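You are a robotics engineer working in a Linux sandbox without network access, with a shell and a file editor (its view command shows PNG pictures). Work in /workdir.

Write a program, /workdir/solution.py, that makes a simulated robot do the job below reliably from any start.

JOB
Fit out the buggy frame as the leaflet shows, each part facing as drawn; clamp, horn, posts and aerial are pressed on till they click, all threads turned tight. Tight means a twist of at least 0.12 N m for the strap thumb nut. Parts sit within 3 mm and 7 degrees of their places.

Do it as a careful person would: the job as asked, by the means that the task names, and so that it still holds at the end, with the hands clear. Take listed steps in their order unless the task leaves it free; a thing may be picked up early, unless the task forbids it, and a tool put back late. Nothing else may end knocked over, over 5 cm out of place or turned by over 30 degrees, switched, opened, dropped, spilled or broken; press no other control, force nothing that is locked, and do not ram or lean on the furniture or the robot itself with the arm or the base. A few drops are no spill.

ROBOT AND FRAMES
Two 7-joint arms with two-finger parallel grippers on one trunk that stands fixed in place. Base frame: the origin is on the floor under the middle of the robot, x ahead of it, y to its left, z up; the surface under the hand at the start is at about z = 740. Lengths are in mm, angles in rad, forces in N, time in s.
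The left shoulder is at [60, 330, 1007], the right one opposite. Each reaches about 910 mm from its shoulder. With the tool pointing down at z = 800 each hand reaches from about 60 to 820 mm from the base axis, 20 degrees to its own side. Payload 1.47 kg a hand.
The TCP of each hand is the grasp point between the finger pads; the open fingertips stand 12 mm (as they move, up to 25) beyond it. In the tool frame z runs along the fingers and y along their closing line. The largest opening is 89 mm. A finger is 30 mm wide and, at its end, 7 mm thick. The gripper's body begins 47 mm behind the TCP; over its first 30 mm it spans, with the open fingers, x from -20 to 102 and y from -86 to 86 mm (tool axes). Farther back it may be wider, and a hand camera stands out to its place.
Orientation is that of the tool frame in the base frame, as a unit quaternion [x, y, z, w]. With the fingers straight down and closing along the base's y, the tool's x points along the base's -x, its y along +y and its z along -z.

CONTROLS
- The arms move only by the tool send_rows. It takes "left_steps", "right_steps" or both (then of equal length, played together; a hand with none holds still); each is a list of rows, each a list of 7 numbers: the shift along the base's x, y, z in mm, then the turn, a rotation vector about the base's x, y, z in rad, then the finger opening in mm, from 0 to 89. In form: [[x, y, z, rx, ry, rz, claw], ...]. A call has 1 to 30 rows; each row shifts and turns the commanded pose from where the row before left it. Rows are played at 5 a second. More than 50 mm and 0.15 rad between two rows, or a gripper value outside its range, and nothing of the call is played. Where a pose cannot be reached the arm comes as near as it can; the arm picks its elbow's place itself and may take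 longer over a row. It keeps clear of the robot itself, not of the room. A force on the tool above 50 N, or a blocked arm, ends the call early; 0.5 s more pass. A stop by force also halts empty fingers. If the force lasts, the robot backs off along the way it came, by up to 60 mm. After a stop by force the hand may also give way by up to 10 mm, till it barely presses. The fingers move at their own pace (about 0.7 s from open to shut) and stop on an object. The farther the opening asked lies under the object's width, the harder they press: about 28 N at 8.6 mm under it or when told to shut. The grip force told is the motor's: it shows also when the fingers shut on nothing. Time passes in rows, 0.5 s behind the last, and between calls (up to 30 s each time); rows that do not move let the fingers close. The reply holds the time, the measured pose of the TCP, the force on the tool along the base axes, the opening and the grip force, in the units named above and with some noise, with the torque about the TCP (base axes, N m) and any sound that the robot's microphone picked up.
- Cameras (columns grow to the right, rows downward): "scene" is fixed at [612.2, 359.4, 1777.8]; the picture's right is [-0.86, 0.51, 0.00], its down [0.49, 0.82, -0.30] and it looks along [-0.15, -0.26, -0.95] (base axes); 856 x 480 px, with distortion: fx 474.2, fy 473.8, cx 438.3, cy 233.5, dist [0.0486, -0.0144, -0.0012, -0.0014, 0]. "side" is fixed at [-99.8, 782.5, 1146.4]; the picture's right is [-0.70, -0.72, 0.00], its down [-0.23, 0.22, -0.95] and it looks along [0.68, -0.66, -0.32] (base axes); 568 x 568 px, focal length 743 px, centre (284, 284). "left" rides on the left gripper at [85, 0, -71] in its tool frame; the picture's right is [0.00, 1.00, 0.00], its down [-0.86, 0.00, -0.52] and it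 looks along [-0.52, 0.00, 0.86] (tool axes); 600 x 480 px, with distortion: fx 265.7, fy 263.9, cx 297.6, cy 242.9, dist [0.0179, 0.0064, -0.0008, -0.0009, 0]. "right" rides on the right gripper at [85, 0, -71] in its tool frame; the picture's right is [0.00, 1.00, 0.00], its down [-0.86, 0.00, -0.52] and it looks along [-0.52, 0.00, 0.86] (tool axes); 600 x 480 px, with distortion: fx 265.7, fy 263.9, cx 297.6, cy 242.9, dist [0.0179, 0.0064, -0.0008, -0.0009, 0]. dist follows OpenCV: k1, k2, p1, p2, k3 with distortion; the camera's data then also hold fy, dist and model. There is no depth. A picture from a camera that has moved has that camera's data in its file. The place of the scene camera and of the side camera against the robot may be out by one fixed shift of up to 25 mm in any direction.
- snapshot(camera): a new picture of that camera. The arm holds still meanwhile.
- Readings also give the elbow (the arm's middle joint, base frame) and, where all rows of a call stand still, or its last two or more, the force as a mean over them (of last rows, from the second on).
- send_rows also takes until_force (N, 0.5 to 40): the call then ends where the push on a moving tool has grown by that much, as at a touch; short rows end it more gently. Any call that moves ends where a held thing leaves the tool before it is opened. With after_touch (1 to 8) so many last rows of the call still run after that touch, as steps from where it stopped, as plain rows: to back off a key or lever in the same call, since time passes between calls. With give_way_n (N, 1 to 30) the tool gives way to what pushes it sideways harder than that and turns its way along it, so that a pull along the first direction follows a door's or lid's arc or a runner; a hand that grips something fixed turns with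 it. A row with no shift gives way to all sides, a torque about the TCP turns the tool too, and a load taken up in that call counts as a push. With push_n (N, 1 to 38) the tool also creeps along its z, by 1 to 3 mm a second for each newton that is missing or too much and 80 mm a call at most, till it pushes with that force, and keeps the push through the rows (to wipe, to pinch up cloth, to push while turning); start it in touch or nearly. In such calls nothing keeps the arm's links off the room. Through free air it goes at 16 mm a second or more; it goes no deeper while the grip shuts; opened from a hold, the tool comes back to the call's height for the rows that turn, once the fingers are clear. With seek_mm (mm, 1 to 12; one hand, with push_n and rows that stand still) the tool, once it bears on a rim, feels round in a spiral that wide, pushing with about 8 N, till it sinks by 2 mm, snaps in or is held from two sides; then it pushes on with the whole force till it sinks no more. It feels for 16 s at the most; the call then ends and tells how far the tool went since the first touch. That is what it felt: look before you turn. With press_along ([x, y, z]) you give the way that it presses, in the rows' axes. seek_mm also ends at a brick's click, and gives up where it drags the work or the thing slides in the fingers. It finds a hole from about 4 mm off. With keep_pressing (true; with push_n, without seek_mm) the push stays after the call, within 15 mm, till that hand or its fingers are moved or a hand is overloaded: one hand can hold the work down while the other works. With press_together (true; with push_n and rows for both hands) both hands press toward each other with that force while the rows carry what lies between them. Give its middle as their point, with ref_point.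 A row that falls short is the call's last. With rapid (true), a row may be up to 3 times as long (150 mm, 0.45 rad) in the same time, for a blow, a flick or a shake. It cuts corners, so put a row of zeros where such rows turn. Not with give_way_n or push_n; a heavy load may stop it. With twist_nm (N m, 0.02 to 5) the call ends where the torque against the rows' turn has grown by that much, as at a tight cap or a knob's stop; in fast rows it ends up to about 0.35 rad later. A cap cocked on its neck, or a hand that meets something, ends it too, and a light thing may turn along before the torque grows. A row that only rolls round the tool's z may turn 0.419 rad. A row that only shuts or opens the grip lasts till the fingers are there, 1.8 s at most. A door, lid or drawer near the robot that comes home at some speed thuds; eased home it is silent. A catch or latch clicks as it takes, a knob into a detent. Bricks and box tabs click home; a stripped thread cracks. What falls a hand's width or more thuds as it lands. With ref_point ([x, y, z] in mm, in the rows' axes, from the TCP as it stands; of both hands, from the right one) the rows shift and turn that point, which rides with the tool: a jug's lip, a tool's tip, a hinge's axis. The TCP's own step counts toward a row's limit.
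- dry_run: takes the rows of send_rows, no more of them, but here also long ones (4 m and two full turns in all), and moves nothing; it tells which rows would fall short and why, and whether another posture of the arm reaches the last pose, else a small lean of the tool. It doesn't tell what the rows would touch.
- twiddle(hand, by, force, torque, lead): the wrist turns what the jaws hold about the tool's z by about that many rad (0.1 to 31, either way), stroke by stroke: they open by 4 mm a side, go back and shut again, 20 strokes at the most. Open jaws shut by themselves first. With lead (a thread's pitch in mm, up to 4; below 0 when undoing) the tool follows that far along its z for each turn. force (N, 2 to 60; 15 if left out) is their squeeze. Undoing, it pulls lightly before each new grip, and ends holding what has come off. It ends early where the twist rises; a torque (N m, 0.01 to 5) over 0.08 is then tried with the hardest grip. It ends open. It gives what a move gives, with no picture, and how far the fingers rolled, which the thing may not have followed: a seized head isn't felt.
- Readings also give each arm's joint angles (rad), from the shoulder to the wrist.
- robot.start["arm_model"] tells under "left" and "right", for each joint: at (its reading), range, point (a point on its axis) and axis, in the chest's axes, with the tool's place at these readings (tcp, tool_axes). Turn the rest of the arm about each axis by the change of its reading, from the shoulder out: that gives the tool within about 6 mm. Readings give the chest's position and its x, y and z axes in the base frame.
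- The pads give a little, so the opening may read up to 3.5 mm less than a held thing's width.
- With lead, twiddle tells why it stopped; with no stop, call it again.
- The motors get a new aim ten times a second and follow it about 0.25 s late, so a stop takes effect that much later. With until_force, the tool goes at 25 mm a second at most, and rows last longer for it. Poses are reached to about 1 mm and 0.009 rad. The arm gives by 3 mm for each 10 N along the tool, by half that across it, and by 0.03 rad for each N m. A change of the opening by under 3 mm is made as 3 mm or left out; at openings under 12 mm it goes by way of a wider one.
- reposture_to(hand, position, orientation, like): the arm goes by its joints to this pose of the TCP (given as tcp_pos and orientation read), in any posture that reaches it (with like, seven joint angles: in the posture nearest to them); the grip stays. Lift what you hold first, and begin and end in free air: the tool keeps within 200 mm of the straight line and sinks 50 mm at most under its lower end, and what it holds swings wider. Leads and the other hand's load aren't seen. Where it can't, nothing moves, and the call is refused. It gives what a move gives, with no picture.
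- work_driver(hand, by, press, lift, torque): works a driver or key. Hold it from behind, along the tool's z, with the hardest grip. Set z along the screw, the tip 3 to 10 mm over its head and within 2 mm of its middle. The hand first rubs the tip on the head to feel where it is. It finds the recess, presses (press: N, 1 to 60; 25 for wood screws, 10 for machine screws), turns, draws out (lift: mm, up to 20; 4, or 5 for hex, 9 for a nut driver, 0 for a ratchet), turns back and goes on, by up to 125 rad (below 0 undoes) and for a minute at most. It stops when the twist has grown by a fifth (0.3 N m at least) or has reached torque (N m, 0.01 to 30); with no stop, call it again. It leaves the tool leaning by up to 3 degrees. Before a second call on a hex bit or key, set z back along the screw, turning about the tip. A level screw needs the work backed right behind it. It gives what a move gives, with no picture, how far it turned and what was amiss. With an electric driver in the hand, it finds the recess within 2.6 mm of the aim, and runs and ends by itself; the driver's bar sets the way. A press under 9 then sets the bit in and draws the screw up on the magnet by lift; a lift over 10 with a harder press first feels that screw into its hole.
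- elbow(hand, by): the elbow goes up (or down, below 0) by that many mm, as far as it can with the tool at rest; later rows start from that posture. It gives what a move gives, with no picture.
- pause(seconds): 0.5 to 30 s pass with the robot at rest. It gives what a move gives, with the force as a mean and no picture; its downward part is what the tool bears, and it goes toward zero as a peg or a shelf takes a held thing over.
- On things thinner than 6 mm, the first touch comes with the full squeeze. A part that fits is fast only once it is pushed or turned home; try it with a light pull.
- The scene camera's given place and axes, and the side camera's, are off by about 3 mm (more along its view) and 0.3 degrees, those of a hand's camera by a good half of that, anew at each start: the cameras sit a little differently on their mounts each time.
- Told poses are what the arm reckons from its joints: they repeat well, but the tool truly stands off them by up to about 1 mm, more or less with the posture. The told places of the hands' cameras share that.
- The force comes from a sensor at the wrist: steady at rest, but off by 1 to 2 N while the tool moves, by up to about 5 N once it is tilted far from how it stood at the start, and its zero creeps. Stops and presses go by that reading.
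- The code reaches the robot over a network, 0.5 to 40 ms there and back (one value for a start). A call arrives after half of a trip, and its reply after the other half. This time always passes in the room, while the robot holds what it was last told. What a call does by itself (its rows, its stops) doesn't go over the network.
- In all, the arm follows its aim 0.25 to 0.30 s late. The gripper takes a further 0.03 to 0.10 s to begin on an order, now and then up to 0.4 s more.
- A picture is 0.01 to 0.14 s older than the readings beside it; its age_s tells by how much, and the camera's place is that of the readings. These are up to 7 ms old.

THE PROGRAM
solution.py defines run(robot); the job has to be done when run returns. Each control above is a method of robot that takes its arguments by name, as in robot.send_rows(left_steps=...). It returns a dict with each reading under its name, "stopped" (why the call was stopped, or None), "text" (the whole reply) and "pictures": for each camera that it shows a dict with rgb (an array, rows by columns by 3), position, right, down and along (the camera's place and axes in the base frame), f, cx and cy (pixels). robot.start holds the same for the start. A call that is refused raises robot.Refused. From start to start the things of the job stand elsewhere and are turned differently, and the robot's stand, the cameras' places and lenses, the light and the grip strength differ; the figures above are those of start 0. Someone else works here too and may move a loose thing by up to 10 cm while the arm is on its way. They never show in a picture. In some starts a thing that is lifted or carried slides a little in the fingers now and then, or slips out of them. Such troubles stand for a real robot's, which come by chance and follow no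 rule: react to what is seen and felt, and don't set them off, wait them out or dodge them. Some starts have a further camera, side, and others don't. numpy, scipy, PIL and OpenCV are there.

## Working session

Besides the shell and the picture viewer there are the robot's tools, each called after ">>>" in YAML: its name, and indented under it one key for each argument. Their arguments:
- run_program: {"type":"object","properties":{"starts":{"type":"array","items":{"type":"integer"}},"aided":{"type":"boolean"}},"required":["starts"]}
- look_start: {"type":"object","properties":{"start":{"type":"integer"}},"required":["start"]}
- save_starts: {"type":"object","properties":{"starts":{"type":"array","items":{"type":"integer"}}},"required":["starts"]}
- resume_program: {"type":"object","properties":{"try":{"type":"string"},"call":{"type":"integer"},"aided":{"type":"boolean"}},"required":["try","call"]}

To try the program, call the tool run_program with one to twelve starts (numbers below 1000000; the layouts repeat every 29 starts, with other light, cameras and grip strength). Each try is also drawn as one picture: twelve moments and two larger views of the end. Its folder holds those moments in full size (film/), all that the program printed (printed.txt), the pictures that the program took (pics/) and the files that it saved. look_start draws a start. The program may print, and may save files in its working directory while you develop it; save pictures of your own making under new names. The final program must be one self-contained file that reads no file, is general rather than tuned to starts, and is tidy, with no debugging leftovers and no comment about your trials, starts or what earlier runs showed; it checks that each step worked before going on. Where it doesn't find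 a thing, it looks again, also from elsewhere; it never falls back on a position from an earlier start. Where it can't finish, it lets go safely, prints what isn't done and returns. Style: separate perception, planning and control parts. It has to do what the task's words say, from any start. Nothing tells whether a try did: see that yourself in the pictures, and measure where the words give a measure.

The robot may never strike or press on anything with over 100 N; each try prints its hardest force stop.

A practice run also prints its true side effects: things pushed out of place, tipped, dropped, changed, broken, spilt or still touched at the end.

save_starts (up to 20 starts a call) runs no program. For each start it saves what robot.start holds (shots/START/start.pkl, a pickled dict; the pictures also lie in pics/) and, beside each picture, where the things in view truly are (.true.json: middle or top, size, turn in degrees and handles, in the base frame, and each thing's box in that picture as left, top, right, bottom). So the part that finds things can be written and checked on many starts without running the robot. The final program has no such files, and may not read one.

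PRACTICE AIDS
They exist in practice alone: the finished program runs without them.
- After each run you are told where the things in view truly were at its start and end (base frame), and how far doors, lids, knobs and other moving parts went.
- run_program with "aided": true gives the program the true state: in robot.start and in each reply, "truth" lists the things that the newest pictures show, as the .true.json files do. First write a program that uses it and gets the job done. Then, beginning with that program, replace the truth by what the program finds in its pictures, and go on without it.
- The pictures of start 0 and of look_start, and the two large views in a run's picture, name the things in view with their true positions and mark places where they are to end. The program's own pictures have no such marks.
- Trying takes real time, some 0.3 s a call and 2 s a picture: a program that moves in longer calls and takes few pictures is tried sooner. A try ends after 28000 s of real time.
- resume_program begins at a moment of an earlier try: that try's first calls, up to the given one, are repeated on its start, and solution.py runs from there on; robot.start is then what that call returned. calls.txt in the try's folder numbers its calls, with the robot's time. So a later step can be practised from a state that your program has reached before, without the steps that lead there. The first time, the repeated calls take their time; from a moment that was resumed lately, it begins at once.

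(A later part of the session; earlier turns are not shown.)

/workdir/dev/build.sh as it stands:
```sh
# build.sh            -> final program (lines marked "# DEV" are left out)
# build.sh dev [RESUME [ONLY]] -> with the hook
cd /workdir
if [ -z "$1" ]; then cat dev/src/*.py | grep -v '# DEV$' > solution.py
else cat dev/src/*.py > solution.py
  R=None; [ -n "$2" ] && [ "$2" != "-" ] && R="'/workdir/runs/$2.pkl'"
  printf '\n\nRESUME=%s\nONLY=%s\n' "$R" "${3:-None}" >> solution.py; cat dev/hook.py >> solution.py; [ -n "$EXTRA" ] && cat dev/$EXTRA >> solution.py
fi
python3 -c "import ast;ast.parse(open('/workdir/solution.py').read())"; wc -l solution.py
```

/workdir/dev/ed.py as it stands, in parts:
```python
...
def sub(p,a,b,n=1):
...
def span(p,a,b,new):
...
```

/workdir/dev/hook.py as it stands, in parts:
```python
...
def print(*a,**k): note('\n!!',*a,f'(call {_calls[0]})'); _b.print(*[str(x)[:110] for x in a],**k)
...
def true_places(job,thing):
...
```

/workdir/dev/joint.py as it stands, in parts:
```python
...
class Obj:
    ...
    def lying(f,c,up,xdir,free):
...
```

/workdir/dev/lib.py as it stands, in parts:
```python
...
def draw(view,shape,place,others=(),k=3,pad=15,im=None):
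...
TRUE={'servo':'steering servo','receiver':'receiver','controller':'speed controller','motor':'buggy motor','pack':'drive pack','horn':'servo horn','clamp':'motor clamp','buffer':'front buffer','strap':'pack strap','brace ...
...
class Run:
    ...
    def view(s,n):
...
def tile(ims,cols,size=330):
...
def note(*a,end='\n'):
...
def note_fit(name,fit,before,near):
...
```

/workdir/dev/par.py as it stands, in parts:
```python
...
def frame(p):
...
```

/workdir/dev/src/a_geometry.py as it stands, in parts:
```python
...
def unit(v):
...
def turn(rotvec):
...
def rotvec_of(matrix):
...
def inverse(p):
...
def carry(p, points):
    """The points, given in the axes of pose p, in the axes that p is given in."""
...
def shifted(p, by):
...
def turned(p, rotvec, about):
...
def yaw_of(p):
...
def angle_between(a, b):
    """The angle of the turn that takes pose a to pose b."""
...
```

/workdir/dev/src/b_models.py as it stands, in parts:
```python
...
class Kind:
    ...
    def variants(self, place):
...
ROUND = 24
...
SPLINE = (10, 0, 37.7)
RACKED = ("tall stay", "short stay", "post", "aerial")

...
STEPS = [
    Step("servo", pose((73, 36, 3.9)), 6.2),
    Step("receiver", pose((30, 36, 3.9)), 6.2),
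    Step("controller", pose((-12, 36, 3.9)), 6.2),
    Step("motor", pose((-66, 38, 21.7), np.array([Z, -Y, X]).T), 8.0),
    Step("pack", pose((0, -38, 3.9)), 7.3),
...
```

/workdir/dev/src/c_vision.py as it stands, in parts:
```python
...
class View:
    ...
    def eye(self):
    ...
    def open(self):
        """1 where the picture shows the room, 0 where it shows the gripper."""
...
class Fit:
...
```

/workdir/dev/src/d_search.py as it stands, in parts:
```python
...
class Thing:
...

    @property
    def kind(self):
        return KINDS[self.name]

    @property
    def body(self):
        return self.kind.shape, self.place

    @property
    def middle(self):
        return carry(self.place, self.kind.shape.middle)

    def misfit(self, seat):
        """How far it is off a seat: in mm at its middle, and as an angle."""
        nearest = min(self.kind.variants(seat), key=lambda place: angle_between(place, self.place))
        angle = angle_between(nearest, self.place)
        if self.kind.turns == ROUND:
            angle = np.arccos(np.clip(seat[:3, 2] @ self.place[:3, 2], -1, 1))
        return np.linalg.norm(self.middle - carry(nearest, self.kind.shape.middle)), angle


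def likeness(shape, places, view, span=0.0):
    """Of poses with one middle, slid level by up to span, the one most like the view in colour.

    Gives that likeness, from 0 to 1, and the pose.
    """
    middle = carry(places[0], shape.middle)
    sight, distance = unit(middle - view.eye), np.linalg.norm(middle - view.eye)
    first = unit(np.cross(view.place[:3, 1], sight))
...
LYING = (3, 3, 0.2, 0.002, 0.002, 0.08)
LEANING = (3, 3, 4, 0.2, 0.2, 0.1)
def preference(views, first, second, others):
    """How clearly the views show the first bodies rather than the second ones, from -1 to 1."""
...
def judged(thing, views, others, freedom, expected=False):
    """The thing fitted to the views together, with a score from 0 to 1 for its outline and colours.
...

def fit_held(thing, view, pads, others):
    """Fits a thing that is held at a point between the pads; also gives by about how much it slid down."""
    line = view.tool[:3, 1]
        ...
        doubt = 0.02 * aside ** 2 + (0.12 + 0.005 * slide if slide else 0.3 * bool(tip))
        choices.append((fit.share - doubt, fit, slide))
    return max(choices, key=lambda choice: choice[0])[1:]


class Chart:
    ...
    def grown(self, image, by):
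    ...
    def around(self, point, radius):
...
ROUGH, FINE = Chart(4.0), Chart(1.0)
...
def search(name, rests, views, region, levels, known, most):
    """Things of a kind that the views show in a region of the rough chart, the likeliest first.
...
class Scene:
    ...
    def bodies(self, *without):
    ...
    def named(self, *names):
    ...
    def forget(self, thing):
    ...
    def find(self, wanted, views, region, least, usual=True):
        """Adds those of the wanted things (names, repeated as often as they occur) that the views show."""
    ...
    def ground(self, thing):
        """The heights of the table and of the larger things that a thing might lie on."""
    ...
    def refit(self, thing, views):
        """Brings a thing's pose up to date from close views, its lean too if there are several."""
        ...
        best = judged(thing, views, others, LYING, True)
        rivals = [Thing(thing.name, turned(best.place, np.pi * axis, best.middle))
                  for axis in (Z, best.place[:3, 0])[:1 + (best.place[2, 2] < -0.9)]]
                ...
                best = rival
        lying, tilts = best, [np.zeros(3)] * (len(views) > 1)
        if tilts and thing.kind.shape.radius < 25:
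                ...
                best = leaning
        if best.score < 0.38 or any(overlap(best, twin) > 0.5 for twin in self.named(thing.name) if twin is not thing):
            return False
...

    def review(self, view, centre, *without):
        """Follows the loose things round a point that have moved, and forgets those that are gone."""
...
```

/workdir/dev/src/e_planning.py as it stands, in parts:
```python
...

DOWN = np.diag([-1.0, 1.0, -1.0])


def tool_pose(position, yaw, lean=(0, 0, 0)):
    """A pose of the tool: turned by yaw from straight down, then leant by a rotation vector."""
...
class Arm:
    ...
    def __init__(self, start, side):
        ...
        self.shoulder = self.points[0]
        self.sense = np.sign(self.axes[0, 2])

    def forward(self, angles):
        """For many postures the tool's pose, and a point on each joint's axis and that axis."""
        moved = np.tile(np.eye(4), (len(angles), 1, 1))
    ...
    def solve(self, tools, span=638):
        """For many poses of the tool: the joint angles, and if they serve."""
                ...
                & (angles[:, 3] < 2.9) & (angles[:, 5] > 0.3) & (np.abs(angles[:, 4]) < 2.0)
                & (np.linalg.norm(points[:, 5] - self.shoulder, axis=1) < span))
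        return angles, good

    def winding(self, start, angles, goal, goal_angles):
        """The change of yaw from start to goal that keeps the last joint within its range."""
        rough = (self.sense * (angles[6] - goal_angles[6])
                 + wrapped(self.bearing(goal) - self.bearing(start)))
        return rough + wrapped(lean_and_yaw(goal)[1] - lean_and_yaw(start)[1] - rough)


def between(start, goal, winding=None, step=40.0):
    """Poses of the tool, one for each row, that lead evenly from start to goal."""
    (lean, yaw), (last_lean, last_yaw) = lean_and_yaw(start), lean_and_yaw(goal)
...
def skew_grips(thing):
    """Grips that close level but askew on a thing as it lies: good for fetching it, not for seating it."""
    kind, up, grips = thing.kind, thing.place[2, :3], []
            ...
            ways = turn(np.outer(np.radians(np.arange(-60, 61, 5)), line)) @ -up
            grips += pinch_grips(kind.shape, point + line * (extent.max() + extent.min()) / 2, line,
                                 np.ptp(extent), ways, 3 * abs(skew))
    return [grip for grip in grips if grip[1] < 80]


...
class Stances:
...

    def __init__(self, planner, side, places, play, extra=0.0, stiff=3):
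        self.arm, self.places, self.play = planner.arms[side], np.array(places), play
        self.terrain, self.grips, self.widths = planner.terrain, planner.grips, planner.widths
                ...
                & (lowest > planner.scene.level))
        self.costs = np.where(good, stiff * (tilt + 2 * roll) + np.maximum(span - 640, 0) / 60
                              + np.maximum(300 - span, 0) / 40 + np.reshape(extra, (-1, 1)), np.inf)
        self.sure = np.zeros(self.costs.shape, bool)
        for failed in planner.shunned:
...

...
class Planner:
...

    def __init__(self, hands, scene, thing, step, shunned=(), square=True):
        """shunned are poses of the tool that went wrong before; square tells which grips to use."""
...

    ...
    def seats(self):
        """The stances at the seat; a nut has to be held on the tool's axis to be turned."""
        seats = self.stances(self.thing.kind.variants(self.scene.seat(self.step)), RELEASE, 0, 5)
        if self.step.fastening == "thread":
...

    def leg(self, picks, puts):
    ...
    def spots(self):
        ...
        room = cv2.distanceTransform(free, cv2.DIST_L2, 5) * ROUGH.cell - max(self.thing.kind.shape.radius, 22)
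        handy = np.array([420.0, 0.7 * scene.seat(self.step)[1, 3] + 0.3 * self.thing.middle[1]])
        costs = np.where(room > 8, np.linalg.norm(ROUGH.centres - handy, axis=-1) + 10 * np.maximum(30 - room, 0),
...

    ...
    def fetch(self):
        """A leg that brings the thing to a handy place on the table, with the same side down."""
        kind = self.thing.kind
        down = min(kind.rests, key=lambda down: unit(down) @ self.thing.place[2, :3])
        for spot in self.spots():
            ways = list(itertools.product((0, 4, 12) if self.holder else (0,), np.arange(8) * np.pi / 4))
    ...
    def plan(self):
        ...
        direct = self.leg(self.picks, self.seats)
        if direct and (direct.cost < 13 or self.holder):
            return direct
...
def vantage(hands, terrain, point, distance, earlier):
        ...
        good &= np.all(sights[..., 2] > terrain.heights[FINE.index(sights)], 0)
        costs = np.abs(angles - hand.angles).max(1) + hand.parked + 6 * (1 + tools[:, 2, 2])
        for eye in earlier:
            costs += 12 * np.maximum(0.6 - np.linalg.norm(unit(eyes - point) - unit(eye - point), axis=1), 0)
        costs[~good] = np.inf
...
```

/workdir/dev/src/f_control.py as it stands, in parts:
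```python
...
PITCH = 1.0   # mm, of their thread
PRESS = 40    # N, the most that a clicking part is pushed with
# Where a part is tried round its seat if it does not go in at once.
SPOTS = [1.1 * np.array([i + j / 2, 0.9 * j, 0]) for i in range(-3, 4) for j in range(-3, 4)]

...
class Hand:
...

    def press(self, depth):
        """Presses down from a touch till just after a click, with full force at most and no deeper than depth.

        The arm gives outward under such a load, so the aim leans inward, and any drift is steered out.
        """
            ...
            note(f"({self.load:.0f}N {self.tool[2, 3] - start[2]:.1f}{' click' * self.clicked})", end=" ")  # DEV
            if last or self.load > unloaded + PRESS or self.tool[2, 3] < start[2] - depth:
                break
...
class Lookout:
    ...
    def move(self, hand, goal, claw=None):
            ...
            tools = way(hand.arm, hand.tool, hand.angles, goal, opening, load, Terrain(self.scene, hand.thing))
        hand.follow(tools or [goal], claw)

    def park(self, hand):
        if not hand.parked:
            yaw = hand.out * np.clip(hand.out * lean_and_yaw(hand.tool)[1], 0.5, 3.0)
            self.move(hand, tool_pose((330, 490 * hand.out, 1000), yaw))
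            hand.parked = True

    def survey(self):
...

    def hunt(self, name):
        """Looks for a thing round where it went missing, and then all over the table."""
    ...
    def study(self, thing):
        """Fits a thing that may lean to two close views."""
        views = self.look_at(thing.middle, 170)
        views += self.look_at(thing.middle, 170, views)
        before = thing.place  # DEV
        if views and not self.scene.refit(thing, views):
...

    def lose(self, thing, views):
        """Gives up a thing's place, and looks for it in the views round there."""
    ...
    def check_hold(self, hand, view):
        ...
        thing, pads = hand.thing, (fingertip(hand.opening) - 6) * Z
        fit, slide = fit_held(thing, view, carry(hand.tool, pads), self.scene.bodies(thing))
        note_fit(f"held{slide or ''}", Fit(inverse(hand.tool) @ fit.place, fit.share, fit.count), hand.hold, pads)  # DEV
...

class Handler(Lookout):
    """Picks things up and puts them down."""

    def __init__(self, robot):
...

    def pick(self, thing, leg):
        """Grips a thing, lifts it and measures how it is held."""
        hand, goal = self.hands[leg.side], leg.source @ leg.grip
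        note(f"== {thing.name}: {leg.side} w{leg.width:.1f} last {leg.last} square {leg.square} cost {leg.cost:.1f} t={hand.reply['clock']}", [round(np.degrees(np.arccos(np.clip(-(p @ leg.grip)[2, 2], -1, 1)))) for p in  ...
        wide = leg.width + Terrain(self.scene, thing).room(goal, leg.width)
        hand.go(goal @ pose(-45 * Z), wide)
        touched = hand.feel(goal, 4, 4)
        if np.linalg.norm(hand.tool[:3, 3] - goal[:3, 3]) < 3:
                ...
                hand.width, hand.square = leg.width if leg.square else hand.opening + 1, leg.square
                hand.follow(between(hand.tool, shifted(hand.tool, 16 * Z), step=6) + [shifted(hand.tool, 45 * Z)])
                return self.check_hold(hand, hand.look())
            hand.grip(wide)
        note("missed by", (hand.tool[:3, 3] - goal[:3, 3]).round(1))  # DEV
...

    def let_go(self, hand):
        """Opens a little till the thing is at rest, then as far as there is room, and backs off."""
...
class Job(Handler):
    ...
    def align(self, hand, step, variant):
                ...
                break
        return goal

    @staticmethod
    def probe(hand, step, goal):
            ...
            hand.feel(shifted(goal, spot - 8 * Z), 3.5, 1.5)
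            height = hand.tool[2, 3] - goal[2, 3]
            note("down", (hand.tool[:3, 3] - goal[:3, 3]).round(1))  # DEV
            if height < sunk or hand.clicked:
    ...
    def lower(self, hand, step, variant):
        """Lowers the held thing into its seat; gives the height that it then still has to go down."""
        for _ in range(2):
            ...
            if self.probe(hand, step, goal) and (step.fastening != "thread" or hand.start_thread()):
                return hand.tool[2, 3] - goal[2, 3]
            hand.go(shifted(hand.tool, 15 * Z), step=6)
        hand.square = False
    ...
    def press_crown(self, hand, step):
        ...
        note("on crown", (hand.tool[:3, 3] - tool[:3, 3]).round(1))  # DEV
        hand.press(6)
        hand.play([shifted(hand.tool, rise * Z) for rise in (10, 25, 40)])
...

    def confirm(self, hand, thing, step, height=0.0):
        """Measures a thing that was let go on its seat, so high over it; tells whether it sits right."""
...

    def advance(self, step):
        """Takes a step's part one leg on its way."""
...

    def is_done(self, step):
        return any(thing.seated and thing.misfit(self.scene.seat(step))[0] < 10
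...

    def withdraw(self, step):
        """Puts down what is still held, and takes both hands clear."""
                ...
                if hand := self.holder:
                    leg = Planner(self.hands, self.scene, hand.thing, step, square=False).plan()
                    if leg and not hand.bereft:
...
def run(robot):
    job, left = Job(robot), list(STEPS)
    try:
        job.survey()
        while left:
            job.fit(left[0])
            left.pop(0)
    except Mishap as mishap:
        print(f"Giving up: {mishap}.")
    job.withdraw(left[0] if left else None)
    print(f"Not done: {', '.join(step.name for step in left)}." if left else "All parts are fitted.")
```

```bash
cd /workdir; cat > /tmp/e.py <<'EOF'
exec(open('dev/ed.py').read())
# ---- perception
span(S,'    def misfit(self, seat):','def likeness(','''    @property
    def down(self):
        """Of the directions that may point down as it rests, the one that comes nearest to that."""
        return unit(min(self.kind.rests, key=lambda down: unit(down) @ self.place[2, :3]))

    def nearest(self, seat):
        """Of the like poses at a seat, the one that it is turned most like."""
        return min(self.kind.variants(seat), key=lambda place: angle_between(place, self.place))

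    def misfit(self, seat):
        """How far it is off a seat: in mm at its middle, and as the angles of its lean and its turn."""
        nearest = self.nearest(seat)
        lean = np.arccos(np.clip(seat[:3, 2] @ self.place[:3, 2], -1, 1))
        twist = abs(yaw_of(inverse(nearest) @ self.place)) * (self.kind.turns != ROUND)
        return np.linalg.norm(self.middle - carry(nearest, self.kind.shape.middle)), lean, twist

    def lookalikes(self):
        """The thing in other poses that are easily mistaken for its own."""
        axes, shape = self.place[:3, :3], self.kind.shape
        places = [turned(self.place, angle * axes @ self.down, self.middle) for angle in (np.pi, np.pi / 2)]
        if axes[2, 2] < -0.9:
            places.append(turned(self.place, np.pi * axes[:, 0], self.middle))
        if shape.radius > 45:
            places += [shifted(self.place, by * axes[:, np.ptp(shape.corners, axis=0).argmax()]) for by in (11, -11)]
        return [Thing(self.name, place) for place in places]


''')
sub(S,'''def fit_held(''','''def likeliest(best, rivals, views, others, freedom):
    """A fitted thing, or the one of its rivals that the views clearly show better."""
    for rival in rivals:
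        rival = judged(rival, views, others, freedom, True)
        lead, needed = rival.score - best.score, 0.3 * (best.place[2, 2] > -0.9)
        if lead > -0.15 and 2 * lead + preference(views, [rival.body], [best.body], others) > needed:
            best = rival
    return best


def fit_held(''')
span(S,'        rivals = [Thing(thing.name, turned(best.place, np.pi * axis','        lying, tilts = best','''        rivals = best.lookalikes()
        if best.score < 0.5:
            rivals += search(thing.name, thing.kind.rests, views, ROUGH.around(thing.middle, 30),
                             self.ground(thing), others, 2)[:2]
        best = likeliest(best, rivals, views, others, LYING)
''')
sub(S,'''        if best.score < 0.38 or any(''','''        if best is not lying:
            best = likeliest(best, best.lookalikes(), views, others, LEANING)
        if best.score < 0.38 or any(''')
sub(S,'''    """Fits a thing that is held at a point between the pads; also gives by about how much it slid down."""''','''    """Fits a thing that is held at a point between the pads, and may have slid down or tipped there."""''')
sub(S,'''choices.append((fit.share - doubt, fit, slide))
    return max(choices, key=lambda choice: choice[0])[1:]''','''choices.append((fit.share - doubt, fit))
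    return max(choices, key=lambda choice: choice[0])[1]''')
# ---- planning
sub(P,'''DOWN = np.diag([-1.0, 1.0, -1.0])
''','''DOWN = np.diag([-1.0, 1.0, -1.0])
PARKING = {"left": np.array([330, 490, 1000]), "right": np.array([330, -490, 1000])}  # of the idle hand
''')
sub(P,'''        self.sense = np.sign(self.axes[0, 2])
''','''        self.sense = np.sign(self.axes[0, 2])
        self.other_hand = PARKING[side] * (1, -1, 1)
        self.barred = []  # poses of the tool that the arm did not get to
''')
sub(P,'''                & (np.linalg.norm(points[:, 5] - self.shoulder, axis=1) < span))
        return angles, good
''','''                & (np.linalg.norm(points[:, 5] - self.shoulder, axis=1) < span)
                & (np.linalg.norm((points[:, 5] - self.other_hand)[:, :2], axis=1) > 200))
        return angles, good

    def misgivings(self, tools):
        """A cost for poses near those that the arm did not get to."""
        costs = np.zeros(tools.shape[:-2])
        for barred in self.barred:
            off = np.abs(tools - barred)
            costs += (off[..., :3, 3].max(-1) < 70) * np.where(off[..., :3, :3].max((-1, -2)) < 0.25, 25, 4)
        return costs
''')
sub(P,'''    """Grips that close level but askew on a thing as it lies: good for fetching it, not for seating it."""''','''    """Grips that close level but askew or off centre on a thing: good for fetching it, not for seating it."""''')
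sub(P,'''            grips += pinch_grips(kind.shape, point + line * (extent.max() + extent.min()) / 2, line,
                                 np.ptp(extent), ways, 3 * abs(skew))''','''            for aside in (0, 9, -9, 17, -17):
                grips += pinch_grips(kind.shape, point + line * (aside + (extent.max() + extent.min()) / 2), line,
                                     np.ptp(extent) + 2 * abs(aside), ways, 3 * abs(skew) + 0.5 * abs(aside))''')
span(P,'    def __init__(self, planner, side, places, play','        self.arm, self.places','''    def __init__(self, planner, side, places, play, extra=0.0, seating=False):
''')
span(P,'        self.costs = np.where(good, stiff','        self.sure = ','''        slant = tilt + 2 * roll
        costs = 3 * slant + seating * (2 * slant + 20 * np.maximum(slant - 0.36, 0)) + np.reshape(extra, (-1, 1))
        costs += np.maximum(span - 640, 0) / 60 + np.maximum(300 - span, 0) / 40 + self.arm.misgivings(tools)
        self.costs = np.where(good, costs, np.inf)
''')
sub(P,'RELEASE, 0, 5)','RELEASE, 0, True)')
sub(P,'''        kind = self.thing.kind
        down = min(kind.rests, key=lambda down: unit(down) @ self.thing.place[2, :3])
''','''        kind, down = self.thing.kind, self.thing.down
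''')
sub(P,"if direct and (direct.cost < 13 or self.holder):","if direct and direct.cost < (25 if self.holder else 13):")
sub(P,"+ hand.parked + 6 * (1 + tools[:, 2, 2])\n","+ hand.parked + 6 * (1 + tools[:, 2, 2])\n        costs += hand.arm.misgivings(tools)\n")
# ---- control
span(C,'    def press(self, depth):','        The arm gives outward','''    def press(self, force, depth):
        """Presses down from a touch till just after a click, with that force at most and no deeper than depth.

''')
sub(C,'self.load > unloaded + PRESS or','self.load > unloaded + force or')
sub(C,'''        hand.follow(tools or [goal], claw)

    def park''','''        try:
            hand.follow(tools or [goal], claw)
        except Mishap:
            if not hand.bereft:
                hand.arm.barred.append(goal)
            raise

    def park''')
sub(C,'tool_pose((330, 490 * hand.out, 1000), yaw)','tool_pose(PARKING[hand.side], yaw)')
span(C,'    def hunt(self, name):','    def lose(self','''    def look_twice(self, point):
        """Two close views of a point, from different sides."""
        views = self.look_at(point, 170)
        return views + self.look_at(point, 170, views)

    def hunt(self, name):
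        """Looks for a thing round where it went missing, and then all round the frame."""
        scene = self.scene
        middle = np.r_[scene.named("frame")[0].middle[:2], scene.level]
        lost = [np.r_[place[:2], scene.level] for place in scene.lost.get(name, [])]
        points = [middle + (x, y, 0) for x in (-220, -30, 160) for y in (-350, -120, 110, 340)]
        points.sort(key=lambda point: np.linalg.norm(point - (lost or [middle])[-1]))
        region = ROUGH.grown(scene.top, 24) * ROUGH.around(middle, 540) * (scene.unknown < scene.level + 60)
        region *= np.abs(ROUGH.centres[..., 1] - middle[1]) < 470
        for place in lost:
            if sum(np.linalg.norm(place - other) < 15 for other in lost) > 2:
                region *= 1 - ROUGH.around(place, 25)
        views, doubtful = [], []
        for point, least in [(point, 0.35) for point in 3 * lost[-1:]] + [(point, 0.5) for point in points]:
            views = views[-2:] + self.look_at(point, 250, views[-2:])
            if not views:
                continue
            scene.review(views[-1], point)
            for thing in scene.find([name], views[-1:], region * ROUGH.around(point, 220), least, usual=False):
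                note("hunted", name, thing.middle.round(), round(thing.score, 2))  # DEV
                close = self.look_twice(thing.middle)
                if close and scene.refit(thing, close):
                    note("studied", round(thing.score, 2), true_places(self, thing))  # DEV
                    if thing.score > 0.52:
                        return
                    doubtful += [thing] * (least < 0.5)
                scene.things.remove(thing)
                region *= 1 - ROUGH.around(thing.middle, 12)
        if not doubtful:
            raise Mishap(f"the {name} is not found")
        scene.things.append(max(doubtful, key=lambda thing: thing.score))

    def study(self, thing):
        """Fits a thing that may lean to two close views."""
        views = self.look_twice(thing.middle)
        before = thing.place  # DEV
        if views and not self.scene.refit(thing, views):
            self.lose(thing, views)
        note_fit("studied", Fit(thing.place, thing.score), before, thing.middle); note(true_places(self, thing))  # DEV

''')
span(C,'        fit, slide = fit_held(','\n\nclass Handler','''        fit = fit_held(thing, view, carry(hand.tool, pads), self.scene.bodies(thing))
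        note_fit("held", Fit(inverse(hand.tool) @ fit.place, fit.share, fit.count), hand.hold, pads)  # DEV
        hold = inverse(hand.tool) @ fit.place
        tipped = angle_between(hold, hand.hold) > 0.2
        slid = np.linalg.norm(carry(hold @ inverse(hand.hold), pads) - pads) > 2.8
        if fit.share > 0.3:
            hand.hold, thing.place = hold, fit.place
        note(true_places(self, thing))  # DEV
        if tipped or fit.share < 0.12:
            hand.square = False
        if tipped or (slid and fit.share > 0.3):
            raise Mishap(f"the {thing.name} moved in the fingers")
''')
span(C,'    def pick(self, thing, leg):','        hand, goal = self.hands[leg.side]','''    def grasp(self, thing, leg):
        """Goes down to a thing and grips it; gives the hand."""
''')
sub(C,'''                hand.follow(between(hand.tool, shifted(hand.tool, 16 * Z), step=6) + [shifted(hand.tool, 45 * Z)])
                return self.check_hold(hand, hand.look())
''','''                if not leg.square:  # the fingers have drawn it to their middle
                    hand.hold[1, 3] -= carry(hand.hold, thing.kind.shape.middle)[1]
                return hand
''')
sub(C,'''    def let_go(self, hand):''','''    def pick(self, thing, leg):
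        """Grips a thing, lifts it and measures how it is held."""
        hand = self.grasp(thing, leg)
        hand.follow(between(hand.tool, shifted(hand.tool, 16 * Z), step=6) + [shifted(hand.tool, 45 * Z)])
        self.check_hold(hand, hand.look())

    def let_go(self, hand):''')
sub(C,'''        views = self.look_at(thing.middle, 170)
        views += self.look_at(thing.middle, 170, views)
        for found in''','''        views = self.look_twice(thing.middle)
        for found in''')
sub(C,'''            height = hand.tool[2, 3] - goal[2, 3]
            note("down"''','''            if sunk < hand.tool[2, 3] - goal[2, 3] < step.entry - 0.5:  # it is partly in, and may only rub
                note("rubs", round(hand.tool[2, 3] - goal[2, 3], 1), end=" ")  # DEV
                hand.feel(shifted(hand.tool, -8 * Z), 4, 1.5)
            height = hand.tool[2, 3] - goal[2, 3]
            note("down"''')
sub(C,'''gives the height that it then still has to go down."""''','''gives the tool's pose that would have it home."""''')
sub(C,'''                return hand.tool[2, 3] - goal[2, 3]
            hand.go(shifted(hand.tool, 15''','''                return goal
            hand.go(shifted(hand.tool, 15''')
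sub(C,'hand.press(6)','hand.press(PRESS, 6)')
span(C,'    def confirm(self','    def advance(self','''    def confirm(self, views, thing, step, height=0.0):
        """Measures a thing that was let go on its seat, so high over it; tells whether it sits right.

        A part that is yet to be pressed home may lean.
        """
        self.check_frame(views[0], thing.middle, 3)
        seat = shifted(self.scene.seat(step), height * Z)
        for least in (0.5, 0.0):
            thing.place = seat
            seen = self.scene.refit(thing, views)
            off, lean, twist = thing.misfit(seat)
            note_fit("seated", Fit(thing.place, thing.score * seen), seat, thing.middle); note(true_places(self, thing))  # DEV
            if seen and thing.score > least and off < 2.2 and twist < 0.075 and lean < (0.2 if step.crown else 0.08):
                return True
            if least:
                views = views + self.look_at(thing.middle, 170, views)
        if not seen:
            self.lose(thing, views)
        return False

    def seat(self, hand, target, step):
        """Sets the held thing into its seat and makes it fast."""
        thing, hand.clicked = hand.thing, False
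        goal = self.lower(hand, step, inverse(self.scene.seat(step)) @ target)
        if step.fastening == "thread":
            done = self.tighten(hand, step)
        elif step.fastening == "click":
            hand.press(*((SETTLE, step.entry) if step.crown else (PRESS, 9)))
            height = np.clip(hand.tool[2, 3] - goal[2, 3], 1, 3)
            self.let_go(hand)
            if step.crown and not hand.clicked and self.confirm([hand.look()], thing, step, height):
                self.press_crown(hand, step)
            done = hand.clicked
        else:
            self.let_go(hand)
            done = self.confirm([hand.look()], thing, step)
        thing.seated = done
        if step.fastening:
            if done:
                thing.place = self.scene.seat(step)
            self.check_frame(hand.look(), thing.middle, 3)
            note(true_places(self, thing))  # DEV
        if not done:
            raise Mishap(f"the {thing.name} is not home")

    def straighten(self, thing, step):
        """Sets a part upright that leans in its slot."""
        hand = self.grasp(thing, self.approach(thing, step))
        goal = thing.nearest(self.scene.seat(step)) @ inverse(hand.hold)
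        hand.play(between(hand.tool, shifted(goal, 1.5 * Z), step=1.5), until_force=6)
        hand.feel(shifted(goal, -2 * Z), 3, 1)
        self.let_go(hand)

''')
span(C,'    def is_done(self, step):','    def withdraw(','''    def fitted(self, step):
        """The thing that is in a step's seat, if there is one."""
        return next((thing for thing in self.scene.named(step.name)
                     if thing.seated and thing.misfit(self.scene.seat(step))[0] < 10), None)

    def recover(self, step, mishap):
        """Tells of a mishap, and gives up a thing that has left the fingers with it."""
        print(f"{step.name}: {mishap}")
        if hand := self.holder:
            hand.order("pause", seconds=0.5)
            if hand.bereft:
                self.scene.forget(hand.thing)
                hand.thing = None

    def fit(self, step):
        """Takes a step's part to its seat, anew after each mishap."""
        self.shunned = []
        for hand in self.hands.values():
            hand.arm.barred = []
        for _ in range(18):
            try:
                self.advance(step)
            except Mishap as mishap:
                self.recover(step, mishap)
            if self.fitted(step):
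                return
        raise Mishap(f"the {step.name} could not be fitted")

    def recheck(self, step):
        """Sees to it that a part which stands loosely in its slot has stayed upright."""
        for _ in range(4):
            thing = self.fitted(step)
            try:
                views = self.look_at(thing.middle, 170)
                if not views or self.confirm(views, thing, step):
                    return
                self.straighten(thing, step)
                thing.place = self.scene.seat(step)
            except Mishap as mishap:
                thing.seated = False
                self.recover(step, mishap)
                self.fit(step)
        raise Mishap(f"the {step.name} does not stay upright")

''')
sub(C,'PRESS = 40    # N, the most that a clicking part is pushed with\n','PRESS = 40    # N, the most that a clicking part is pushed with\nSETTLE = 8    # N, a push that a part does not yet slide in the fingers under\n')
sub(C,'''    job, left = Job(robot), list(STEPS)
    try:
        job.survey()
        while left:
            job.fit(left[0])
            left.pop(0)
    except Mishap as mishap:
        print(f"Giving up: {mishap}.")
    job.withdraw(left[0] if left else None)
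    print(f"Not done: {', '.join(step.name for step in left)}." if left else "All parts are fitted.")''','''    job = Job(robot)
    tasks = [(job.fit, step) for step in STEPS] + [(job.recheck, step) for step in STEPS if step.name in STAYS]
    try:
        job.survey()
        while tasks:
            task, step = tasks[0]
            task(step)
            tasks.pop(0)
    except Mishap as mishap:
        print(f"Giving up: {mishap}.")
    job.withdraw()
    undone = dict.fromkeys(step.name for _, step in tasks)
    print(f"Not done: {', '.join(undone)}." if undone else "All parts are fitted.")''')
sub(C,'def withdraw(self, step):','def withdraw(self):')
sub(C,'hand.thing, step, square=False).plan()','hand.thing, square=False).plan()')
sub(P,'def __init__(self, hands, scene, thing, step, shunned=(), square=True):','def __init__(self, hands, scene, thing, step=None, shunned=(), square=True):')
sub(P,"handy = np.array([420.0, 0.7 * scene.seat(self.step)[1, 3] + 0.3 * self.thing.middle[1]])","bound = scene.seat(self.step)[1, 3] if self.step else self.thing.middle[1]\n        handy = np.array([420.0, 0.7 * bound + 0.3 * self.thing.middle[1]])")
sub(M,'RACKED = ("tall stay", "short stay", "post", "aerial")','STAYS = ("tall stay", "short stay")\nRACKED = STAYS + ("post", "aerial")')
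EOF
python3 /tmp/e.py; cat dev/ed.py; grep -n "misfit\|fit_held" dev/src/*.py dev/t_held.py
cat > dev/t_refit.py <<'EOF'
"""t_refit.py RUN name n[,m] ...: refit offline"""
from lib import *
r=Run(sys.argv[1]); name=sys.argv[2].replace('_',' ')
for a in sys.argv[3:]:
    ns=[int(n) for n in a.split(',')]; views=[r.view(n) for n in ns]; sc,_=r.scene(ns[-1],'before')
    T=[t for t in r.looks[ns[-1]]['truth'] if t['name']==TRUE.get(name)]
    th=min(sc.named(name),key=lambda t:np.linalg.norm(t.middle-views[-1].tool[:3,3])); t0=time.time(); ok=sc.refit(th,views)
    t=min(T,key=lambda t:np.linalg.norm(th.middle-t['centre']))
    print(a,ok,round(th.score,2),(t['centre']-th.middle).round(1),'tilt',t['tilt'],round(np.degrees(np.arccos(th.place[2,2].clip(-1,1)))),'yaw',t['yaw'],round(np.degrees(yaw_of(th.place))),f'{time.time()-t0:.1f}s')
EOF
cd dev; export OMP_NUM_THREADS=1 OPENBLAS_NUM_THREADS=1; timeout 300 python3 t_refit.py 030_start128 controller 24 35,36 37,38 39 55; timeout 300 python3 t_refit.py 030_start126 strap 92,93 94;  timeout 200 python3 t_state.py 030_start128/state5 6;  timeout 200 python3 t_state.py 030_start131/state4 5
```

```text
M='dev/src/b_models.py'; S='dev/src/d_search.py'; P='dev/src/e_planning.py'; C='dev/src/f_control.py'; V='dev/src/c_vision.py'; G='dev/src/a_geometry.py'
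def sub(p,a,b,n=1):
    s=open(p).read(); assert s.count(a)>=1,(p,a); assert n==0 or s.count(a)==1,('many',a); open(p,'w').write(s.replace(a,b))
def span(p,a,b,new):
    s=open(p).read(); assert s.count(a)==1,(s.count(a),a); i=s.index(a); j=s.index(b,i+1); open(p,'w').write(s[:i]+new+s[j:])
dev/src/d_search.py:29:    def misfit(self, seat):
dev/src/d_search.py:148:def fit_held(thing, view, pads, others):
dev/src/f_control.py:293:        fit = fit_held(thing, view, carry(hand.tool, pads), self.scene.bodies(thing))
dev/src/f_control.py:512:            off, lean, twist = thing.misfit(seat)
dev/src/f_control.py:574:                     if thing.seated and thing.misfit(self.scene.seat(step))[0] < 10), None)
dev/t_held.py:7:        fit,slide=fit_held(th,v,carry(v.tool,(fingertip(v.opening)-6)*Z),sc.bodies(th)); th.place=fit.place
24 True 0.55 [-0.7  3.2 -0.5] tilt 0 0 yaw 76.0 167 0.6s
35,36 True 0.49 [-0.8  0.3 -4.7] tilt 14 12 yaw 180.0 -1 1.8s
37,38 True 0.48 [-0.3  0.3 -4.7] tilt 14 12 yaw 180.0 0 1.6s
39 True 0.51 [ 0.6  0.3 -4.6] tilt 14 12 yaw 180.0 0 0.3s
55 True 0.73 [-0.4  0.  -0.3] tilt 0 0 yaw 179.0 -1 0.3s
92,93 True 0.74 [ 1.  -0.1  0.1] tilt 0 0 yaw -89.0 91 1.1s
94 True 0.91 [ 0.6 -0.3  0.1] tilt 0 0 yaw -89.0 91 0.3s
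[296. 256. 748.] [-1.  0.  0.]
right w 59.6 cost 8.9 last False square True
    [294. 263. 765.] z [ 0.08 -0.33 -0.94] x [-0.22  0.91 -0.34] [ 1.26  1.16  0.    0.8  -0.18  1.49 -0.5 ] [ True]
    [297.  98. 770.] z [ 0.94  0.   -0.34] x [0.34 0.   0.94] [ 1.5   0.61  0.    2.18 -1.51  1.22  2.77] [ True]
0.8 s
right w 59.6 cost 2.0 last False square False
    [293. 266. 762.] z [ 0.  0. -1.] x [-0.24  0.97 -0.  ] [ 1.2   0.83  0.    1.44 -0.    0.88 -0.61] [ True]
    [325.  98. 762.] z [-0. -0. -1.] x [ 1. -0. -0.] [ 1.02  0.44  0.    2.11 -0.    0.59  1.02] [ True]
5.0 s
[ 766. -255.  746.] [ 0.99  0.15 -0.  ]
None
1.5 s
None
11.5 s
```

```bash
cd /workdir/dev; export OMP_NUM_THREADS=1 OPENBLAS_NUM_THREADS=1; cat > /tmp/w.py <<'EOF'
import sys; sys.path.insert(0,'/workdir/dev')
from t_state import *
from t_why import why
r=Run('030_start128'); ims=[]
for n in (24,35,36):
    v=r.view(n); sc,_=r.scene(n); th=sc.named('controller')[0]; oth=sc.bodies(th)
    b=judged(th,[v],oth,LYING,True); ims.append(draw(v,*b.body,v.gripper+oth,k=280,pad=20))
    for k in b.lookalikes()[1:2]:
        j=judged(k,[v],oth,LYING,True); ims.append(draw(v,*j.body,v.gripper+oth,k=280,pad=20)); print(n,b.score,b.middle,j.score,j.middle,preference([v],[j.body],[b.body],oth))
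cv2.imwrite('/workdir/out/m1.png',tile(ims,4,280))
job=load_state('030_start128/state5'); a=job.hands['right'].arm
print(a.forward(np.array([[1.26,1.16,0,0.8,-0.18,1.49,-0.5]]))[1][0].round())
job=load_state('030_start131/state4'); step=STEPS[5]; sc=job.scene
th=sc.named('horn')[0]; os.environ['SKEW']='1'; why(sc,job.hands,th,step)
EOF
timeout 200 python3 /tmp/w.py
```

```text
24 0.5529267215104083 [681.66  209.815 751.5  ] 0.7581241336563554 [681.186 212.176 751.417] -0.13001009200022076
35 0.4743093168509187 [513.823 -34.19  762.032] 0.33196788802940486 [512.823 -33.074 762.036] -0.3886951700384066
36 0.32363168673079357 [515.2   -32.725 762.03 ] 0.20749111263589606 [515.683 -32.427 762.025] -0.726003603407999
[[  60. -330. 1007.]
 [  60. -330. 1007.]
 [ 142.  -74. 1124.]
 [ 149.  -54. 1076.]
 [ 254.  275. 1018.]
 [ 254.  275. 1018.]
 [ 283.  312.  904.]]
   left 429 ik 0 ikb 0 min tilt 99.0 | fingers ok 24 &ikb 0 best body -99.0 best fingers -99.0 all 0 | fingers ok 45 &ikb 0 best body -99.0 best fingers -99.0 all 0 
   right 6000 ik 3901 ikb 4669 min tilt 0.0 | fingers ok 3283 &ikb 2662 best body -69.0 best fingers -99.0 all 0 | fingers ok 3554 &ikb 2870 best body -9.3 best fingers -99.0 all 0 
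     w 49.37908513010067 tilt 0.0 ik True z [-0.  0. -1.] x [-0.22  0.98 -0.  ] B -9.3 (np.float64(-9.3), 0, array([102.,  19., -61.]), array([ 741., -138.,  825.]))
     w 33.37908513010067 tilt 0.0 ik True z [-0.  0. -1.] x [-0.22  0.98 -0.  ] B -21.2 (np.float64(-21.2), 0, array([102.,  19., -61.]), array([ 750., -139.,  828.]))
     w 33.37908513010067 tilt 0.0 ik True z [-0.  0. -1.] x [-0.22  0.98 -0.  ] B -22.7 (np.float64(-22.7), 0, array([102.,  19., -61.]), array([ 750., -139.,  827.]))
```

View /workdir/out/m1.png

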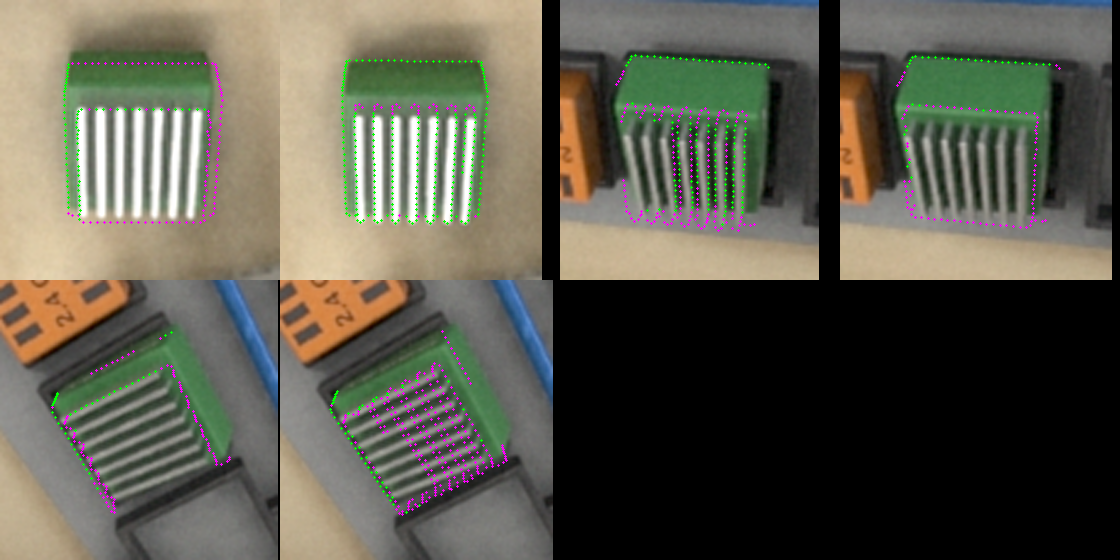

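```bash
cd /workdir; cat > /tmp/e.py <<'EOF'
exec(open('dev/ed.py').read())
sub(S,'2 * lead + preference','3 * lead + preference')
sub(S,'''def likeliest(''','''def triangulated(thing, views):
    """A thing's pose, moved to where the lines of sight to it meet."""
    shape, normal, pull = thing.kind.shape, 0.002 * np.eye(3), np.zeros(3)
    for view in views:
        sight = unit(carry(likeness(shape, [thing.place], view, 25)[1], shape.middle) - view.eye)
        across = np.eye(3) - np.outer(sight, sight)
        normal, pull = normal + across, pull + across @ (view.eye - thing.middle)
    return shifted(thing.place, np.linalg.solve(normal, pull))


def leaning(lying, views, others, level):
    """A thing that was fitted as lying flat, or a pose leaning on others that the views show better."""
    shape, best, tilts = lying.kind.shape, lying, [np.zeros(3)]
    if shape.radius < 30:
        tilts += [angle * turn(Z * way * np.pi / 3) @ X for angle in (0.35, 0.8) for way in range(6)]
    for start, tilt in itertools.product((lying.place, triangulated(lying, views)), tilts):
        thing = Thing(lying.name, turned(start, tilt, carry(start, shape.middle)))
        for _ in range(2):
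            thing = judged(thing, views, others, LEANING, True)
        lowest = carry(thing.place, shape.corners)[:, 2].min()
        if thing.score > max(best.score, lying.score + 0.04) and lowest > level - 1.5:
            best = thing
    return best if best is lying else likeliest(best, best.lookalikes(), views, others, LEANING)


def likeliest(''')
span(S,'        lying, tilts = best,','        if best.score < 0.38','''        if len(views) > 1:
            best = leaning(best, views, others, self.level)
''')
EOF
python3 /tmp/e.py; cd dev; export OMP_NUM_THREADS=1 OPENBLAS_NUM_THREADS=1; timeout 300 python3 t_refit.py 030_start128 controller 24 35,36 37,38 53,54; timeout 300 python3 t_refit.py 030_start127 clamp 119,120 121,122 74,75 83,84; cd ..
cat > dev/x_dry.py <<'EOF'
def _hfit(self,step):
    if step is not STEPS[6]: return
    hand=self.hands['right']; self.park(self.hands['left'])
    def dry(goal):
        w=hand.arm.winding(hand.tool,hand.angles,goal,hand.arm.solve(goal[None])[0][0]); tools=between(hand.tool,goal,w,step=60)
        tools=tools[::-1][::2][::-1]
        rows=[[*(b[:3,3]-a[:3,3]),*rotvec_of(b[:3,:3]@a[:3,:3].T),80] for a,b in zip([hand.tool]+tools,tools)]
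        return self.robot.dry_run(right_steps=rows)['text']
    self.travel(hand,tool_pose((380,0,900),-1.3),80)
    for x,y,z,lean in [(294,263,820,0),(290,283,822,0.35),(294,200,820,0),(240,200,820,0),(240,263,820,0),(240,330,820,0),(350,330,820,0),(294,263,950,0),(294,263,1000,0.35),(240,100,800,0),(200,0,800,0),(420,330,900,0)]:
        g=tool_pose((x,y,z),-1.3,-lean*X); note((x,y,z,lean),hand.arm.solve(g[None])[1],dry(g)[:330])
    raise Mishap('end')
Job.fit=_hfit
EOF
EXTRA=x_dry.py bash dev/build.sh dev 030_start128/state5
```

```text
24 True 0.76 [-0.2  0.8 -0.4] tilt 0 0 yaw 76.0 76 0.6s
35,36 True 0.49 [-2.1 -2.  -2.2] tilt 14 20 yaw 180.0 -1 6.6s
37,38 True 0.48 [-0.3  0.3 -4.7] tilt 14 12 yaw 180.0 0 6.3s
53,54 True 0.57 [ 0.3 -0.2 -0.4] tilt 0 0 yaw 179.0 0 4.1s
119,120 True 0.66 [ 0.9 -0.5  1.3] tilt 18 17 yaw 90.0 91 2.3s
121,122 True 0.69 [ 0.8 -0.5  0.5] tilt 18 18 yaw 90.0 91 0.9s
74,75 True 0.55 [-0.6 -1.3  0.4] tilt 0 0 yaw 43.0 43 0.6s
83,84 True 0.69 [ 0.1 -0.5  0.4] tilt 0 0 yaw 91.0 -89 0.7s
2378 solution.py
```

>>> resume_program:
  try: "030_start128"
  call: 429
  aided: true

```text
start 128: the program ran to its end; ended at 634 s after 16 calls; force stops 0; side effects: none; picture: runs/031_start128/film.png
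truly, at the start (base frame, mm): buggy motor middle [651.0, 294.0, 758.0], turned -171.0 degrees; speed controller middle [681.0, 213.0, 751.0], turned 76.0 degrees; receiver middle [439.0, 233.0, 749.0], turned 86.0 degrees; steering servo middle [310.0, -287.0, 762.0], turned -136.0 degrees; drive pack middle [293.0, 98.0, 751.0], turned -81.0 degrees; pack strap middle [344.0, -78.0, 749.0], turned -84.0 degrees; front buffer middle [411.0, 161.0, 749.0], turned -83.0 degrees; buffer brace middle [270.0, -81.0, 748.0], turned 3.0 degrees; short red damper stay middle [559.0, -291.0, 767.0], turned -91.0 degrees; tall blue damper stay middle [558.0, -347.0, 774.0], turned -91.0 degrees; motor clamp middle [296.0, 255.0, 748.0], turned 102.0 degrees; strap thumb nut middle [238.0, -392.0, 746.0], turned -74.0 degrees; body post middle [447.0, -287.0, 778.0], turned -91.0 degrees; strap thumb nut middle [635.0, -331.0, 746.0], turned 75.0 degrees; body post middle [446.0, -347.0, 778.0], turned -91.0 degrees; servo horn middle [247.0, -239.0, 746.0], turned -137.0 degrees
truly, at the end (base frame, mm): buggy motor middle [515.0, 32.0, 762.0], turned -90.0 degrees; speed controller middle [514.0, -29.0, 755.0], turned 91.0 degrees; receiver middle [514.0, -70.0, 753.0], turned -90.0 degrees; steering servo middle [515.0, -114.0, 766.0], turned -90.0 degrees; drive pack middle [440.0, -41.0, 755.0], turned 90.0 degrees; pack strap middle [344.0, -78.0, 749.0], turned -84.0 degrees; front buffer middle [411.0, 161.0, 749.0], turned -83.0 degrees; buffer brace middle [270.0, -81.0, 748.0], turned 3.0 degrees; short red damper stay middle [559.0, -291.0, 767.0], turned -91.0 degrees; tall blue damper stay middle [558.0, -347.0, 774.0], turned -91.0 degrees; motor clamp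 middle [296.0, 255.0, 748.0], turned 102.0 degrees; strap thumb nut middle [238.0, -392.0, 746.0], turned -74.0 degrees; body post middle [447.0, -287.0, 778.0], turned -91.0 degrees; strap thumb nut middle [635.0, -331.0, 746.0], turned 75.0 degrees; body post middle [446.0, -347.0, 778.0], turned -91.0 degrees; servo horn middle [506.0, -124.0, 791.0], turned -93.0 degrees
Giving up: end.
Not done: clamp, buffer, strap, brace, nut, tall stay, short stay, post, aerial.
```

```bash
cd /workdir; cat $(ls -d runs/*start128 | tail -1)/log.txt | cut -c1-400
```

```text
(294, 263, 820, 0) [ True] every row is in reach
(290, 283, 822, 0.35) [False] right hand would fall short: row 3 (row 3: the arm is stretched; short by 17.0 mm and 0.017 rad; no clear posture reaches the last pose from here; it does with the tool turned by [0.227, -0.122, 0.052] rad about the base axes)
(294, 200, 820, 0) [ True] every row is in reach
(240, 200, 820, 0) [ True] every row is in reach
(240, 263, 820, 0) [ True] every row is in reach
(240, 330, 820, 0) [ True] every row is in reach
(350, 330, 820, 0) [False] every row is in reach
(294, 263, 950, 0) [ True] every row is in reach
(294, 263, 1000, 0.35) [False] right hand would fall short: row 3 (row 3: the arm is stretched; short by 40.0 mm and 0.052 rad; no clear posture reaches the last pose from here; it does with the tool turned by [0.506, 0.14, -0.052] rad about the base axes)
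(240, 100, 800, 0) [ True] every row is in reach
(200, 0, 800, 0) [ True] every row is in reach
(420, 330, 900, 0) [False] right hand would fall short: row 3 (row 3: the arm is stretched; short by 46.0 mm and 0.0 rad; no clear posture reaches the last pose from here; it does with the tool turned by [0.506, 0.14, 0.0] rad about the base axes)

!! Giving up: end. (call 444)

!! Not done: clamp, buffer, strap, brace, nut, tall stay, short stay, post, aerial. (call 445)
```

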